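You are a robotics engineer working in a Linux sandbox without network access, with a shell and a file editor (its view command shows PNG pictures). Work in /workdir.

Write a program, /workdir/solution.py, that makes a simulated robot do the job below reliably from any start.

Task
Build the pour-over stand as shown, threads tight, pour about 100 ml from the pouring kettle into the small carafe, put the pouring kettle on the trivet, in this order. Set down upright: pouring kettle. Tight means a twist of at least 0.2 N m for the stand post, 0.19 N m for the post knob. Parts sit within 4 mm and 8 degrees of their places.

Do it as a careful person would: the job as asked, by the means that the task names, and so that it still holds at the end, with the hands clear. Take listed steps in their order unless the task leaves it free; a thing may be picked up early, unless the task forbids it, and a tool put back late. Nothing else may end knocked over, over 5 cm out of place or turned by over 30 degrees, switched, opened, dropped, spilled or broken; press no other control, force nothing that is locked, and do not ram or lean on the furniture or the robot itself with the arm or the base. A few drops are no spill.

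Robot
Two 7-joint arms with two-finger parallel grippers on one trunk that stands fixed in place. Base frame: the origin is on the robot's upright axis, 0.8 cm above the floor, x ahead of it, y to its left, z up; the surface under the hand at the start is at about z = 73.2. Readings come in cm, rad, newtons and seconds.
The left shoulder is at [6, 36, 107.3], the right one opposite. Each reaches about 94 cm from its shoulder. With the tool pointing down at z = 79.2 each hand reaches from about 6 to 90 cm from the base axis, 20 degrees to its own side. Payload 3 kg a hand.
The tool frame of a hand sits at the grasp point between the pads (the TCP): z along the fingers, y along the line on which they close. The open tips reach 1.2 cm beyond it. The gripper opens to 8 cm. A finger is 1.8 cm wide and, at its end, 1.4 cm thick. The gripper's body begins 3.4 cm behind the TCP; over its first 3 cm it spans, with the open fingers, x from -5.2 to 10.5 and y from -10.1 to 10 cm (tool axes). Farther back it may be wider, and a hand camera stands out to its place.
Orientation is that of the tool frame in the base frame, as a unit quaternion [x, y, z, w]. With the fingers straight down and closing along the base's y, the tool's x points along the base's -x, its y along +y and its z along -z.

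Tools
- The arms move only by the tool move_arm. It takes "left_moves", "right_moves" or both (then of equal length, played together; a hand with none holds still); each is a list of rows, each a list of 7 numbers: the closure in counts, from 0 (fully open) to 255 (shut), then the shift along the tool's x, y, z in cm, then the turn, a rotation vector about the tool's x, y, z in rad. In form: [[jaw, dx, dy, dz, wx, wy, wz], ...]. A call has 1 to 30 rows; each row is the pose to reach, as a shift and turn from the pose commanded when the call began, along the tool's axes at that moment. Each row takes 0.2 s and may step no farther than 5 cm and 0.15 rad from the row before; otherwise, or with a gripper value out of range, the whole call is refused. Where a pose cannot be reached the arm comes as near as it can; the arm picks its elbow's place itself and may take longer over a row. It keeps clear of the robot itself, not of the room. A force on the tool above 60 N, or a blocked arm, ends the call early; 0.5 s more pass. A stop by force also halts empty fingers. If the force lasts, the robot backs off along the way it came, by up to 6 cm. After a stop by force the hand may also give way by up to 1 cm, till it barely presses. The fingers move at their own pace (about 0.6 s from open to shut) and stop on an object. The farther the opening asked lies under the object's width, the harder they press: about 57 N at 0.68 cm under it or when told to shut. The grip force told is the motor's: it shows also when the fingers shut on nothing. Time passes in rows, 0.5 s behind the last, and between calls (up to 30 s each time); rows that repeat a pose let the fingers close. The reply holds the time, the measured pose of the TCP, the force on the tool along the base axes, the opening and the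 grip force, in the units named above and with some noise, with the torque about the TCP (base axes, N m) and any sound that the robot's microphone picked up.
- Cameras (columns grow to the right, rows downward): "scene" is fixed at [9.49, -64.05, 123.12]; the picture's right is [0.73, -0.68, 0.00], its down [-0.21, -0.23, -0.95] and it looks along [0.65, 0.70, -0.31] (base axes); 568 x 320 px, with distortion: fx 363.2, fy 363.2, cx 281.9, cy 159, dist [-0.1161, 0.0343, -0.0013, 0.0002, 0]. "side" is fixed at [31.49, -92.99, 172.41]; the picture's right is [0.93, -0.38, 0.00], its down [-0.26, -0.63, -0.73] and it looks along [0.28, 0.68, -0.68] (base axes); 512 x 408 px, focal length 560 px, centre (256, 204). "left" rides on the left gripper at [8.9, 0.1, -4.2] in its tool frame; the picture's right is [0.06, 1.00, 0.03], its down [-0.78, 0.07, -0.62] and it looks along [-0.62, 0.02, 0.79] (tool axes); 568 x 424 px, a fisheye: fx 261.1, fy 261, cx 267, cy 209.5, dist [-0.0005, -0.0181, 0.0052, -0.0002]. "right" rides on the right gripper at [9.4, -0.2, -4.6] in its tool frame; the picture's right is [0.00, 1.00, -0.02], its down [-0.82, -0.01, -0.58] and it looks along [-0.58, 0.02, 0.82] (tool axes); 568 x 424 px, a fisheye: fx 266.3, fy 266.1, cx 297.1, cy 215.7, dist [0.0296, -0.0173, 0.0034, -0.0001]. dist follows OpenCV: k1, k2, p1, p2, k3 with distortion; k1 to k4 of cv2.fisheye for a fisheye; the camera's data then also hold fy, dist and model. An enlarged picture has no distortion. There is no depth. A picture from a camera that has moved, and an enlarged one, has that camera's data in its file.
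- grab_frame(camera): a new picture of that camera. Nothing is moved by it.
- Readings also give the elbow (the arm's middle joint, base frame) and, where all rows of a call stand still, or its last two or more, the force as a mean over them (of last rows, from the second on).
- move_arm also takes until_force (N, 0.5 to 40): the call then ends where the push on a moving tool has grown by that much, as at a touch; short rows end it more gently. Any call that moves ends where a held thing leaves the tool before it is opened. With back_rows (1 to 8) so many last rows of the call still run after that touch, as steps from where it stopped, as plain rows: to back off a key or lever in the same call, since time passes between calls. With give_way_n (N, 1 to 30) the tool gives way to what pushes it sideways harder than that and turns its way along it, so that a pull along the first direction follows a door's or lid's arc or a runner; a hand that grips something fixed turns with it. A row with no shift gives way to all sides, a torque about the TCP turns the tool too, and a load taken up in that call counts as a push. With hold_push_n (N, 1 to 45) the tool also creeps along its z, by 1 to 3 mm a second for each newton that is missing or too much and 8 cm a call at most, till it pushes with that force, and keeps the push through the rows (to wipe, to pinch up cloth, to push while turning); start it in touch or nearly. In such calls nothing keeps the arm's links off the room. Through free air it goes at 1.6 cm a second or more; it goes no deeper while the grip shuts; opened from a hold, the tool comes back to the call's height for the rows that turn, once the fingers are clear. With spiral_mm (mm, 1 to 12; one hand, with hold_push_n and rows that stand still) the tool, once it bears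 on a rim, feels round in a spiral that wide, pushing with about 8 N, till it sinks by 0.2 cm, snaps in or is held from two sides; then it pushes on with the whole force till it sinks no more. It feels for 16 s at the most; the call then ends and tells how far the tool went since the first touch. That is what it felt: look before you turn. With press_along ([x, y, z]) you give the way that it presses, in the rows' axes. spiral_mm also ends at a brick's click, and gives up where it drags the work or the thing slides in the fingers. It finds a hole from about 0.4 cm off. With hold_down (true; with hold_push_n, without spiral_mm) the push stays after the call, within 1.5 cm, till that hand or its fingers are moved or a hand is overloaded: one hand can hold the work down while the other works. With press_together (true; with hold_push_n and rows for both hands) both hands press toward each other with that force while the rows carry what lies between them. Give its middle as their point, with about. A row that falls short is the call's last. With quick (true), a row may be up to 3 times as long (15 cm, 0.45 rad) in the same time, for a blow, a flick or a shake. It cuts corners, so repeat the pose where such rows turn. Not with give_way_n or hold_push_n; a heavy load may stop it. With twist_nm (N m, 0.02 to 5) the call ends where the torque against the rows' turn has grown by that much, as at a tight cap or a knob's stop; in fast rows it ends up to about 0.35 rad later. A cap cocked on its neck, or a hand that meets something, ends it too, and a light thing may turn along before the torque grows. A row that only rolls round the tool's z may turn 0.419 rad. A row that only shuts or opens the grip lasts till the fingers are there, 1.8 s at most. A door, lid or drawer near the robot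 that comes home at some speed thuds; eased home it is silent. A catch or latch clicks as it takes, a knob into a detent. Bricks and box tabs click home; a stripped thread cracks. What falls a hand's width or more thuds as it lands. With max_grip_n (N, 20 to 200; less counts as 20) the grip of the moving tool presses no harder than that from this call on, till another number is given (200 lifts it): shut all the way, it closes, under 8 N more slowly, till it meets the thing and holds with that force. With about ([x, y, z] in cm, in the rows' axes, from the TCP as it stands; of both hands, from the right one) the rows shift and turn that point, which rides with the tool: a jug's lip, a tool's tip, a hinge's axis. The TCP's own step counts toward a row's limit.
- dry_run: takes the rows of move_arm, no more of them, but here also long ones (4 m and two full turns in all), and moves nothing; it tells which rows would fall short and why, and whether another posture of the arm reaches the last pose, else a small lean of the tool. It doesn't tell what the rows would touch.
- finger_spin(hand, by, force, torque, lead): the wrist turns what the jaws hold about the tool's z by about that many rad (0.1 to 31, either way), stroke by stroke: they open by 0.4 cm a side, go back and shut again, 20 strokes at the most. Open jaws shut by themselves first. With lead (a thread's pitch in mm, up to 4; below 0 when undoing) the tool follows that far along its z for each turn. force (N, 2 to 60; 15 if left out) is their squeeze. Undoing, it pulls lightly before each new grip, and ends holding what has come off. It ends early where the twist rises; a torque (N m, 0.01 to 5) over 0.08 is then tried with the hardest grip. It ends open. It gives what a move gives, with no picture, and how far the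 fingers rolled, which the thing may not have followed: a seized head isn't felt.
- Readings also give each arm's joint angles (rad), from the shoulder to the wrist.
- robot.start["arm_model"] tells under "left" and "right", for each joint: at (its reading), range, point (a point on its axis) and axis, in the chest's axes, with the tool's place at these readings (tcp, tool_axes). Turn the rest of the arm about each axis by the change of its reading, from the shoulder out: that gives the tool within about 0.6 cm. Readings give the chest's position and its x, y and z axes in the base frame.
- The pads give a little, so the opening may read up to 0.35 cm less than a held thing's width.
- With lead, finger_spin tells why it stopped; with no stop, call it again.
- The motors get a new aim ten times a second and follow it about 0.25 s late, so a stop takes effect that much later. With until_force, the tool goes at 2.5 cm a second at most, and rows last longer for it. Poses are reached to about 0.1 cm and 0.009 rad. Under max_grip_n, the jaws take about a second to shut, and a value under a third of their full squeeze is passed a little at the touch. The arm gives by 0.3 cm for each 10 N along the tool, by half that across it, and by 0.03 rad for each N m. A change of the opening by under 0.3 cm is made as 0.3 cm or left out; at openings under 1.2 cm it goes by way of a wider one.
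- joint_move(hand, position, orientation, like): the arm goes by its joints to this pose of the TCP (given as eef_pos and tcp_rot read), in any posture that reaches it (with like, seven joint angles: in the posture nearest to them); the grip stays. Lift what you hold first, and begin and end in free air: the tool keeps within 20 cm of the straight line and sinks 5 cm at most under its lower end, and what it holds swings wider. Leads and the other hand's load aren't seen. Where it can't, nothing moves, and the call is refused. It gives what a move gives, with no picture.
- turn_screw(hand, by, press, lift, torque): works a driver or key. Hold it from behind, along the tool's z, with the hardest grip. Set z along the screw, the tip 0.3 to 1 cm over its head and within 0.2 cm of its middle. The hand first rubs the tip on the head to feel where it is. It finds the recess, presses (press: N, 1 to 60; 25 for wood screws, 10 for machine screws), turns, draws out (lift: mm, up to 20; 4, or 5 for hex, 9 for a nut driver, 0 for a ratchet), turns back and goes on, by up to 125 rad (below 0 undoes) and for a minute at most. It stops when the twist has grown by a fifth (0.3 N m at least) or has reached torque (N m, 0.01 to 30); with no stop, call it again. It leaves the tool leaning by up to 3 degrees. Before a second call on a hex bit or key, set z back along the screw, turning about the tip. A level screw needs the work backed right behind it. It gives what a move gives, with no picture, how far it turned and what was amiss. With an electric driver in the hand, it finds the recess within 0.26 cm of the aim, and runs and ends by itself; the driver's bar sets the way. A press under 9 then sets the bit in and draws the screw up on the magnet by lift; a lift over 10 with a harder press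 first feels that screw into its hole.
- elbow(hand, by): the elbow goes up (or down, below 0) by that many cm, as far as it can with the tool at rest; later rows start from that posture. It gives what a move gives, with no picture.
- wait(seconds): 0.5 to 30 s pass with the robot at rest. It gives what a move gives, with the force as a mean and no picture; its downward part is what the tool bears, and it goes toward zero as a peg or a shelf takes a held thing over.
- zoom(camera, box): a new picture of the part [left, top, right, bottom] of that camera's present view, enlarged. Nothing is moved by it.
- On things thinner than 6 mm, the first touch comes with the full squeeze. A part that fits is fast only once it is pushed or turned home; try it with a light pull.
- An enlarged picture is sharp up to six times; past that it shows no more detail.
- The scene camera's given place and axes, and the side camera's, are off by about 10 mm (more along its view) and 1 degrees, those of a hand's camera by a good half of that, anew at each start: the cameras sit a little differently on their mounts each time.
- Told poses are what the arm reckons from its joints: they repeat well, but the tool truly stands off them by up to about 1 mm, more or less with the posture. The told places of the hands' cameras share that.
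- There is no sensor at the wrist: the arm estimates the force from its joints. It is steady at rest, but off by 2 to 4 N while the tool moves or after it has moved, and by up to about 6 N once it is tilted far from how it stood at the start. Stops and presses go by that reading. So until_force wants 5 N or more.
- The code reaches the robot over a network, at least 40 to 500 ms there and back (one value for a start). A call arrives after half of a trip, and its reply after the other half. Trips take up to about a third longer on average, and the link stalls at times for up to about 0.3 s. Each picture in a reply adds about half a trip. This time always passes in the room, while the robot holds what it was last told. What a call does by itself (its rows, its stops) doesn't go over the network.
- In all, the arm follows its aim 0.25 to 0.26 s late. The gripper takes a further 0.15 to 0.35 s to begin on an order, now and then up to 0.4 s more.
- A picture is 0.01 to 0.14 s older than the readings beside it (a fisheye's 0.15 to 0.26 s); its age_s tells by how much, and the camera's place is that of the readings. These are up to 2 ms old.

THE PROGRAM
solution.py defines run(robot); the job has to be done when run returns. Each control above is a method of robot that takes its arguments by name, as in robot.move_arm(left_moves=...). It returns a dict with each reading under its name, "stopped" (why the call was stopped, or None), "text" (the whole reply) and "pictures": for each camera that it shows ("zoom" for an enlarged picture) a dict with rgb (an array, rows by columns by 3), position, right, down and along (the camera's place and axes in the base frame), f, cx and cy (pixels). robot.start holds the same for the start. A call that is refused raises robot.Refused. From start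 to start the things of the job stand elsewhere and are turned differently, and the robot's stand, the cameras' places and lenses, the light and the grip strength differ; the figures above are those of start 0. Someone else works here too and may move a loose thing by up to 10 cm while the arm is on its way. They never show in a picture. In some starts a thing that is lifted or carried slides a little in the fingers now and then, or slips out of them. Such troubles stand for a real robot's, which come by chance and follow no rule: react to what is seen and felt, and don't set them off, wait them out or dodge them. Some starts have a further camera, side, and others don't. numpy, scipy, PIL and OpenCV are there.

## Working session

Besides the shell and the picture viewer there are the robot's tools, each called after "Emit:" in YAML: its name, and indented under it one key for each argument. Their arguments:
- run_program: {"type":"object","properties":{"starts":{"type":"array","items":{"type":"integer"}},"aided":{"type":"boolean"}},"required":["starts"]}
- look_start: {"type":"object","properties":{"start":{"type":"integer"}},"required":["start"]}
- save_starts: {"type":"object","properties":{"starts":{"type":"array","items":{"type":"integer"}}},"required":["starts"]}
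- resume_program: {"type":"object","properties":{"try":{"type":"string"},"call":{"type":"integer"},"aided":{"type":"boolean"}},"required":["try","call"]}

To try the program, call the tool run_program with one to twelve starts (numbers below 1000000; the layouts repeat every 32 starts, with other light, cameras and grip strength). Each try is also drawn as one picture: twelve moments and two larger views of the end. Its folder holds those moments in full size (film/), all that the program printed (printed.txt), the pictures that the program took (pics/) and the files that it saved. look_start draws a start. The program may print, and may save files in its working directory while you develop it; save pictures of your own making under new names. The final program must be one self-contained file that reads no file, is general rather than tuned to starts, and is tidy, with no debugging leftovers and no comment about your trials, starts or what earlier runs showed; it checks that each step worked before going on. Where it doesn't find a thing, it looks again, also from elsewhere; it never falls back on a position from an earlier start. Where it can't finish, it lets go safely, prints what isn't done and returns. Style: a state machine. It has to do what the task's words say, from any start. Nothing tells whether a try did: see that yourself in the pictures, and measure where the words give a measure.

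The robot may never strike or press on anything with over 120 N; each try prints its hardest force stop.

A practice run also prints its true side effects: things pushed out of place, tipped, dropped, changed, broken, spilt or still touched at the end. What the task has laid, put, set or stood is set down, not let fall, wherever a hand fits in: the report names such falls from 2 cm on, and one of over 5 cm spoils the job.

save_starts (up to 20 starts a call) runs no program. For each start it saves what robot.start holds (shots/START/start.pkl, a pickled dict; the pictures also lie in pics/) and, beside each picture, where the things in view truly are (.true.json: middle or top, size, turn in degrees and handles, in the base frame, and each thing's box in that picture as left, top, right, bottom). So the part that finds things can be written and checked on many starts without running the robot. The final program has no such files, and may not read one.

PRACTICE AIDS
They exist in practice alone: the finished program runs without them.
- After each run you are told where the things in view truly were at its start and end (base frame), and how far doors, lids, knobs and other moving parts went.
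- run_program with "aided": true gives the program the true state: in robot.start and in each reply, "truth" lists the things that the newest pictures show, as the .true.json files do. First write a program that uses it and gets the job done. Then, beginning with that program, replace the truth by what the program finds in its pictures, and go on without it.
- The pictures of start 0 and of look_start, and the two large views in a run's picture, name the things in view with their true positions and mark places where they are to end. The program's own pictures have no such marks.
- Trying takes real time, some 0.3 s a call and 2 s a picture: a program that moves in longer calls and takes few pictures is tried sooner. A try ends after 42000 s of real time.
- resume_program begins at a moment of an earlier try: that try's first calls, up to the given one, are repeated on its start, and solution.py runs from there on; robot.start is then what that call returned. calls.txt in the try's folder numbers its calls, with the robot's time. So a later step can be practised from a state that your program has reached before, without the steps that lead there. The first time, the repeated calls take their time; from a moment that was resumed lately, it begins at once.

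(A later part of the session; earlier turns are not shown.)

```bash
cd /workdir && wc -l src/*.py && ls tools tmp | head -100
```

```text
   100 src/a_geometry.py
   136 src/b_shapes.py
   105 src/c_things.py
   324 src/d_vision.py
   197 src/e_kinematics.py
   145 src/f_scene.py
   278 src/g_planner.py
   389 src/h_job.py
    69 src/x_explore.py
    25 src/x_head.py
    68 src/z_dev.py
  1836 total
tmp:
a.png
b.png
c.png
e1.py
t.py
t1.py
t2.py
t3.py

tools:
build.py
calls.py
ed.py
fingcal.py
fingmodel.py
fingmodel2.py
fingmodel3.py
lev1.py
mont.py
plan1.py
rect.py
rl.py
showlog.py
siftba.py
sol.py
surv.py
tags.py
vis1.py
vis2.py
vlib.py
```

```bash
cd /workdir && cat src/h_job.py
```

```text
from g_planner import *


# ---------------------------------------------------------------- the job

WANTED_ML, ML_PER_RAD, FIRST_TILT = 100.0, 660.0, 0.1
ROUGH_TABLE = 73.8
TIGHT_NM, SNUG_NM, FIRM_NM = 0.2, 0.3, 0.55
MOST_TROUBLES = 7
STEPS = {"cork pad": "lay the cork pad in the base", "carafe": "stand the carafe on the pad",
         "post": "screw the post onto the base", "brass arm": "put the brass arm on the post",
         "knob": "screw the knob onto the post", "dripper": "set the dripper in the ring",
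         "water": "pour 100 ml into the carafe", "kettle": "put the kettle on the trivet"}


State = Enum("State", "CALIBRATE SURVEY SEARCH PLAN PICK CARRY SEAT SCREW POUR RELEASE CHECK RECOVER LET_GO PARK END")


class Job:
    """The state machine. Each state has a method of its name, which does its work and gives the next state."""

    def __init__(self, robot):
        self.robot, self.scene = robot, Scene()
        self.hands = [Hand(robot, "left"), Hand(robot, "right")]
        self.planner = Planner(self.scene, self.hands)
        self.state, self.todo, self.lost, self.shunned, self.troubles = State.CALIBRATE, list(STEPS), [], [], 0
        self.hand, self.grasp, self.posture, self.stops, self.goal = self.hands[0], None, None, None, None
        self.finger_pictures, self.empty, self.tilt, self.poured = [], None, FIRST_TILT, 0.0

    def run(self):
        while self.state is not State.END:
            self.state = self.advance()
        for step in self.todo:
            print("Not done:", STEPS[step])

    def advance(self):
        try:
            return getattr(self, self.state.name.lower())()
        except (Trouble, self.robot.Refused) as trouble:
            print(f"Trouble in {self.state.name}: {trouble}")
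            self.troubles += 1
            self.lost += [name for name in getattr(trouble, "lost", ()) if name not in self.lost]
            if self.state in (State.LET_GO, State.PARK):
                return State(self.state.value + 1)
            return State.RECOVER if self.troubles <= MOST_TROUBLES else State.LET_GO

    @property
    def name(self):
        """The thing that the present step handles."""
        return "kettle" if self.todo[0] == "water" else self.todo[0]

    @property
    def part(self):
        return PARTS[self.name]

    @property
    def helper(self):
        return self.planner.other(self.hand)

    # ------------------------------------------------------------ states

    def calibrate(self):
        """Finds how the cameras sit on the hands, and the base, the table and the leaflet from above."""
        self.finger_pictures, pictures = [], []
        for hand in self.hands:
            if self.troubles:
                hand.glide([pose(6 * heading(2.4 * self.troubles)) @ hand.tool], 0.5)
            own = []
            for opening, sides in ((2, [0]), (8, [-5.3, 5.3])):
                hand.grip(opening)
                hand.stay(2)
                own += [hand.look(apply(hand.tool, [(1, y - 3.5, -3.6), (1, y + 3.5, -3.6), (1, y, 2.2)])) for y in sides]
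            rough_mount(own)
            calibrate(own)
            self.finger_pictures += own
            pictures.append(hand.look())
        middle = np.r_[np.mean([place(hand.tool)[:2] for hand in self.hands], 0) + [10, 0], ROUGH_TABLE]
        self.scene.find_room(pictures, middle)
        return State.SURVEY

    def survey(self):
        """Looks at both sides of the base from two places each, and finds every thing of the job."""
        scene, pictures = self.scene, []
        for hand in self.hands:
            left = scene.poses["room"][:3, 1]
            target, eyes = place(scene.poses["base"]) + left * 14 * hand.outward, []
            self.make_way(hand)
            for _ in range(2):
                self.travel(hand, *self.planner.viewpoint(hand, target, [48], [58, 72], eyes, scene.poses))
                pictures += [hand.look(apply(pose(target) @ all_round(8), [30, 0, 3])), hand.look(self.outline("base"))]
                eyes.append(pictures[-1].eye)
        scene.poses["base"] = calibrate(self.finger_pictures, scene.shapes["base"], scene.poses["base"], pictures[1::2])
        scene.refit_room(pictures[::2])
        self.lost = scene.search(LOOSE, pictures[::2], place(scene.poses["base"]), 44)
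        scene.note_clutter(pictures[::2])
        return State.SEARCH

    def search(self):
        """Looks for lost things from more and more places."""
        scene, pictures = self.scene, []
        if not self.lost:
            return State.PLAN
        free = [hand for hand in self.hands if not hand.held]
        for turn_ in range(6):
            target = place(scene.poses["base"]) + scene.poses["room"][:3, 1] * (-18 if self.lost[0] in LOOSE[:2] else 18)
            if self.lost[0] in scene.poses and turn_ < 4:
                target = apply(scene.poses[self.lost[0]], scene.shapes[self.lost[0]].middle)
            hand = min(free, key=lambda hand: norm(hand.chain.points[0] - target))
            self.make_way(hand)
            hand.grip(8)
            eyes = [picture.eye for picture in pictures]
            self.travel(hand, *self.planner.viewpoint(hand, target, [40, 52], [45, 60, 75], eyes, scene.poses))
            pictures.append(hand.look(apply(pose(target) @ all_round(8), [22 + 3 * turn_, 0, 0])))
            if turn_:
                self.lost = scene.search(self.lost, pictures[-3:], target, 20 + 5 * turn_)
            if not self.lost:
                return State.PLAN
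        raise Trouble(f"not found: {', '.join(self.lost)}")

    def plan(self):
        if not self.todo or self.troubles > MOST_TROUBLES:
            return State.PARK
        if self.name in self.scene.built:
            return State.CHECK
        if self.hand.held:
            return State.CARRY
        self.hand, self.grasp, self.posture, self.stops = self.planner.grasp(self.name, self.todo[0] == "water", self.shunned)
        return State.PICK

    def pick(self):
        hand, name, part, scene = self.hand, self.name, self.part, self.scene
        self.make_way(hand)
        hand.grip(part.opening)
        self.travel(hand, scene.poses[name] @ self.grasp @ shift(z=-BACK_OFF), self.posture)
        self.check_surroundings(hand)
        self.measure([name], hand.look(self.outline(name)))
        tool, hand.way_out = scene.poses[name] @ self.grasp, hand.tool
        if hand.follow([tool @ shift(z=1.5 - BACK_OFF), tool], 0.12, until_force=8):
            raise Trouble(f"the hand met something on its way to the {name}", name)
        hand.grip(0, part.grip)
        if abs(hand.gap - part.width) > 0.35:
            raise Trouble(f"the fingers missed the {name}", name)
        astray = place(inverse(hand.tool) @ tool)
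        hand.held, hand.hold = name, shift(y=-astray[1]) @ inverse(hand.tool) @ scene.poses.pop(name)
        hand.way_out = shift(z=LIFT) @ hand.tool
        self.withdraw(hand)
        return State.CARRY

    def carry(self):
        hand, name, pour = self.hand, self.name, self.todo[0] == "water" and self.stops is None
        self.measure_hold(hand.look(self.outline(name)))
        self.make_way(hand)
        goals = self.planner.goals(name, pour) if self.stops is None else self.stops
        grasp = inverse(hand.hold)
        if name == "kettle":
            cost, _, goal, way = self.planner.level_ways(hand, hand.q[None], (hand.tool @ hand.hold)[None], grasp[None], goals, pour)
            if not np.isfinite(cost):
                raise Trouble("no way was found to carry the kettle")
            hand.glide(way, 0.4)
            self.goal = goals[goal]
        else:
            cost, postures = self.planner.handle(hand, name, goals, grasp[None], self.stops is None)
            self.goal, posture = self.planner.cheapest(cost[0], postures[0], goals, f"set the {name} down")
            self.travel(hand, shift(z=rise_over(name) if self.stops is None else LIFT) @ self.goal @ grasp, posture)
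        return State.POUR if pour else State.SEAT

    def seat(self):
        """Aims the held thing at its place by sight, lowers it till it bears, and feels for the hole if it stays high."""
        hand, name, part, scene = self.hand, self.name, self.part, self.scene
        self.check_surroundings(hand)
        hand.way_out, parents = hand.tool, list(dict.fromkeys(["base"] * (name != "kettle") + [part.parent]))
        on_parent = inverse(scene.poses[part.parent]) @ self.goal
        for attempt in range(5):
            picture = hand.look(self.outline(name, *parents * (self.stops is None)))
            self.measure_hold(picture)
            if self.stops is None and attempt == 0:
                self.measure(parents, picture)
                self.goal = scene.poses[part.parent] @ on_parent
            aim = pose(heading(2.4 * self.troubles) * 0.13 * np.sqrt(self.troubles) * (name == "post")) @ self.goal
            dev("aim", miss=place(hand.tool @ hand.hold)[:2] - place(aim)[:2])  # DEV
            if attempt and norm(place(hand.tool @ hand.hold)[:2] - place(aim)[:2]) < 0.05 + 0.2 * (name == "kettle"):
                break
            hand.glide([shift(z=part.entry + 1.0 - 0.15 * attempt) @ aim @ inverse(hand.hold)], 0.1)
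        hand.follow([shift(z=self.goal[2, 3] - 0.7 - (hand.tool @ hand.hold)[2, 3]) @ hand.tool], 0.035, until_force=6)
        self.check_grip()
        high = (hand.tool @ hand.hold)[2, 3] - self.goal[2, 3]
        dev("seat", high=high)  # DEV
        if self.stops is None and name not in ("kettle", "carafe") and (high > 0.45 * part.entry or name == "knob"):
            found = hand.stay(3, hold_push_n=8, spiral_mm=4, press_along=(-hand.tool[2, :3]).tolist())
            self.check_grip()
            high = (hand.tool @ hand.hold)[2, 3] - self.goal[2, 3] - 0.15 * ("sank" in (found or ""))
            dev("spiral", high=high, found=found)  # DEV
        if not -0.6 < high < (0.55 * part.entry + 0.05 if self.stops is None else 0.6):
            raise Trouble(f"the {name} did not come to rest in its place")
        scene.poses[name] = self.goal
        return State.SCREW if part.thread and self.stops is None else State.RELEASE

    def screw(self):
        """Screws the post or the knob tight; for the knob, the other hand keeps the brass arm over the carafe."""
        hand, name = self.hand, self.name
        hand.held, hand.way_out, top = None, hand.tool @ shift(z=-BACK_OFF), hand.tool[2, 3]
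        if name == "knob":
            tool, posture = self.planner.backstop(self.helper)
            self.helper.grip(0, 20)
            self.travel(self.helper, tool @ shift(z=-BACK_OFF), posture)
            self.helper.way_out = self.helper.tool
            self.helper.glide([tool], 0.12)
        surplus = 0.0
        for _ in range(16):
            if surplus or hand.spin(SNUG_NM):
                surplus = max(surplus + hand.twist(FIRM_NM) - TIGHT_NM, 0.0)
                self.measure(["base"], hand.look(self.outline("base")))
            if surplus > FIRM_NM:
                break
            if top - hand.tool[2, 3] > self.part.thread + 0.9:
                raise Trouble(f"the {name} turns without getting tight", name)
        else:
            raise Trouble(f"the {name} does not get tight", name)
        dev("screw", sank=top - hand.tool[2, 3])  # DEV
        return State.RELEASE

    def release(self):
        hand = self.hand
        hand.grip(self.part.opening)
        hand.held, hand.way_out = None, hand.tool @ shift(z=-BACK_OFF)
        if self.stops is None and self.name != "kettle":
            self.scene.poses[self.name] = self.scene.seat(self.name)
            self.scene.built.append(self.name)
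        self.withdraw(self.helper)
        self.withdraw(hand)
        return State.CHECK if self.stops is None else State.PLAN

    def check(self):
        """Sees that the thing sits in its place."""
        scene, name = self.scene, self.name
        picture = self.hand.look(self.outline(name, self.part.parent))
        self.measure(["trivet" if name == "kettle" else "base"], picture)
        at = fit(scene.shapes[name], scene.poses[name], [picture], (1, 1, 0.05, 0.03, 0.03, 0.2 * (not self.part.round)), self.covers(name))
        off = norm(place(at) - place(scene.seat(name)))
        dev("check", off=place(at) - place(scene.seat(name)), rot=np.degrees(rotvec(inverse(scene.poses[name]) @ at)), like=scene.likeness(name, at, [picture], self.covers(name)))  # DEV
        return self.step_done()

    def pour(self):
        """Tips the kettle bit by bit over the dripper while the other hand's camera watches the level in the carafe."""
        hand, helper, scene = self.hand, self.helper, self.scene
        helper.grip(8)
        self.travel(helper, *self.planner.viewpoint(helper, place(scene.poses["carafe"]) + 4 * UP, [27, 36], [17, 25], (),
                                                    ["base", "cork pad", "carafe"]))
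        self.measure(["base"], helper.look(self.outline("base")))
        view, carafe = self.outline("cork pad", "carafe"), scene.poses["carafe"]
        self.empty = self.empty or (helper.look(view), carafe)
        hand.way_out, step = hand.tool, 0.0
        while self.poured < WANTED_ML - 4:
            self.tilt += step
            if self.tilt > MOST_TILT + 0.1:
                raise Trouble("the kettle gives too little water")
            self.poured += step * ML_PER_RAD * (self.poured > 0)
            for again in range(4 if self.poured else 1):
                self.measure_hold(hand.look(self.outline("kettle")))
                self.tip(self.tilt, 0.015 * (again > 0))
                hand.stay(10)
            volumes, merit = water_levels((helper.look(view), carafe), self.empty)
            likely = merit * (volumes > 10) * ramp(abs(volumes - self.poured), 60, 20)
            if likely.max() > 0.25:
                self.poured = volumes[likely.argmax()]
            elif merit.max() > 0.12 and not self.poured:
                self.poured = 12.0
            dev("pour", tilt=np.degrees(self.tilt), poured=self.poured, ml=volumes[likely.argmax()], likely=likely.max(), merit=merit.max())  # DEV
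            step = np.clip(0.9 * (WANTED_ML - self.poured) / ML_PER_RAD, 0.008, 0.045)
        self.tip(0.0)
        hand.way_out = None
        return self.step_done()

    def recover(self):
        """Gets both hands into free air, and notes a thing that has left the fingers."""
        if "room" not in self.scene.poses:
            return State.CALIBRATE
        hand = self.hand
        if hand.held and abs(hand.gap - self.part.width) > 0.35:
            self.scene.poses[hand.held] = pose(np.r_[apply(hand.tool @ hand.hold, self.scene.shapes[hand.held].middle)[:2], self.scene.table])
            self.lost, hand.held = list(dict.fromkeys([hand.held, *self.lost])), None
        if not hand.held:
            hand.grip(self.part.opening)
            if not self.lost and self.posture is not None:
                self.shunned.append((hand, self.posture))
        for each in (self.helper, hand):
            self.withdraw(each)
        return State.SEARCH if len(self.scene.poses) > 3 else State.SURVEY

    def let_go(self):
        """Gives up: puts a held thing down on the table."""
        return State.PARK

    def park(self):
        for hand in (self.hand, self.helper):
            self.make_way(hand)
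        return State.END

    # ------------------------------------------------------------ what the states share

    def step_done(self):
        self.todo.pop(0)
        self.troubles, self.shunned, self.stops = 0, [], None
        return State.PLAN

    def travel(self, hand, tool, posture):
        """Takes the hand through free air to the pose, in about this posture."""
        goal = hand.chain.track(posture[None], tool[None], 6)[0][0]
        route = self.planner.route(hand, goal)
        for a, b in zip(route, route[1:]):
            stops = np.linspace(a, b, int(abs(b - a)[:6].max() / 1.2) + 2)[1:]
            for q, at in zip(stops, hand.chain.forward(stops)[0]):
                hand.swing(q, at)
        hand.stay(1)

    def withdraw(self, hand):
        if hand.way_out is not None:
            way_out, hand.way_out = hand.way_out, None
            hand.glide([way_out], 0.2)

    def make_way(self, hand):
        """Parks the other arm at its side, unless it holds something."""
        other = self.planner.other(hand)
        posture = np.array([0.55 * other.outward * other.chain.axes[0, 2], -0.5, 0, 1.8, 0, 1.7, np.clip(other.q[6], -2, 0.5)])
        if not other.held and abs(other.q - posture).max() > 0.25:
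            self.travel(other, other.chain.forward(posture[None])[0][0], posture)

    def tip(self, tilt, leeway=0.0):
        """Turns the kettle about the tip of its spout to this tilt, unless it is within the leeway of it."""
        hand = self.hand
        now = -np.arcsin((hand.tool @ hand.hold)[2, 0])
        if abs(tilt - now) > leeway:
            tilts = np.linspace(now, tilt, int(abs(tilt - now) / 0.1) + 2)[1:]
            hand.glide([self.planner.pouring(yaw_of(self.goal), each) @ inverse(hand.hold) for each in tilts], 0.2)

    def pose_of(self, name):
        return self.hand.tool @ self.hand.hold if name == self.hand.held else self.scene.poses[name]

    def outline(self, *names):
        """Points round these things, for a picture to take in."""
        points = np.concatenate([apply(self.pose_of(name), self.scene.shapes[name].hull) for name in names])
        return (points + 1.2 * np.r_[np.eye(3), -np.eye(3)][:, None]).reshape(-1, 3)

    def covers(self, name):
        """What may hide a thing."""
        held = self.hand.held
        return self.scene.solids(name) + ([(self.scene.shapes[held], self.pose_of(held))] if held not in (None, name) else [])

    def measure(self, names, picture):
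        """Sets the poses of resting things by a picture from close by."""
        for name in names:
            at = self.scene.refit(name, self.scene.poses[name], [picture], self.covers(name))
            likeness = self.scene.likeness(name, at, [picture], self.covers(name))
            dev("measure", name=name, at=at, by=place(at) - place(self.scene.poses[name]), like=likeness)  # DEV
            if likeness is not None and likeness < 0.8:
                raise Trouble(f"the {name} is not where it was", "base" if name in self.scene.built else name)
            self.scene.move(name, at)

    def check_surroundings(self, hand):
        """Makes sure that the loose things in view still stand where they were seen."""
        scene, picture = self.scene, hand.look()
        for name in LOOSE:
            if name in scene.poses and name not in scene.built:
                seen = in_sight(picture, apply(scene.poses[name], scene.shapes[name].hull), self.covers(name))
                if seen.mean() > 0.7:
                    at = scene.refit(name, scene.poses[name], [picture], self.covers(name), (0.5, 0.25))
                    dev("around", name=name, like=scene.likeness(name, at, [picture], self.covers(name)))  # DEV

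    def check_grip(self):
        if abs(self.hand.gap - self.part.width) > 0.35:
            raise Trouble(f"the {self.name} has left the fingers")

    def measure_hold(self, picture):
        """Sees how the held thing sits in the fingers now."""
        hand, shape = self.hand, self.scene.shapes[self.name]
        self.check_grip()
        slides = [np.eye(4), *shift(x=[-0.5, 0.5]), *shift(z=[-0.4, 0.4, 0.8]), *turn(y=[-0.25, -0.1, 0.1, 0.25])]
        poses = [fit(shape, picture.tool @ slide @ hand.hold, [picture], (0.3, 0.03, 0.3, 0.02, 0.1, 0.05), (), picture.tool,
                     (0.6, 0.3, 0.15, 0.08)) for slide in slides]
        merit = [self.scene.likeness(self.name, at, [picture], ()) or 0 for at in poses]
        merit[0] += 0.04
        at = poses[np.argmax(merit)]  # DEV
        change = inverse(picture.tool) @ at @ inverse(hand.hold)  # DEV
        dev("hold", name=self.name, at=at, by=place(change), rot=np.degrees(rotvec(change)), like=max(merit), k=int(np.argmax(merit)))  # DEV
        hand.hold = inverse(picture.tool) @ poses[np.argmax(merit)]


def run(robot):
    Job(robot).run()
```

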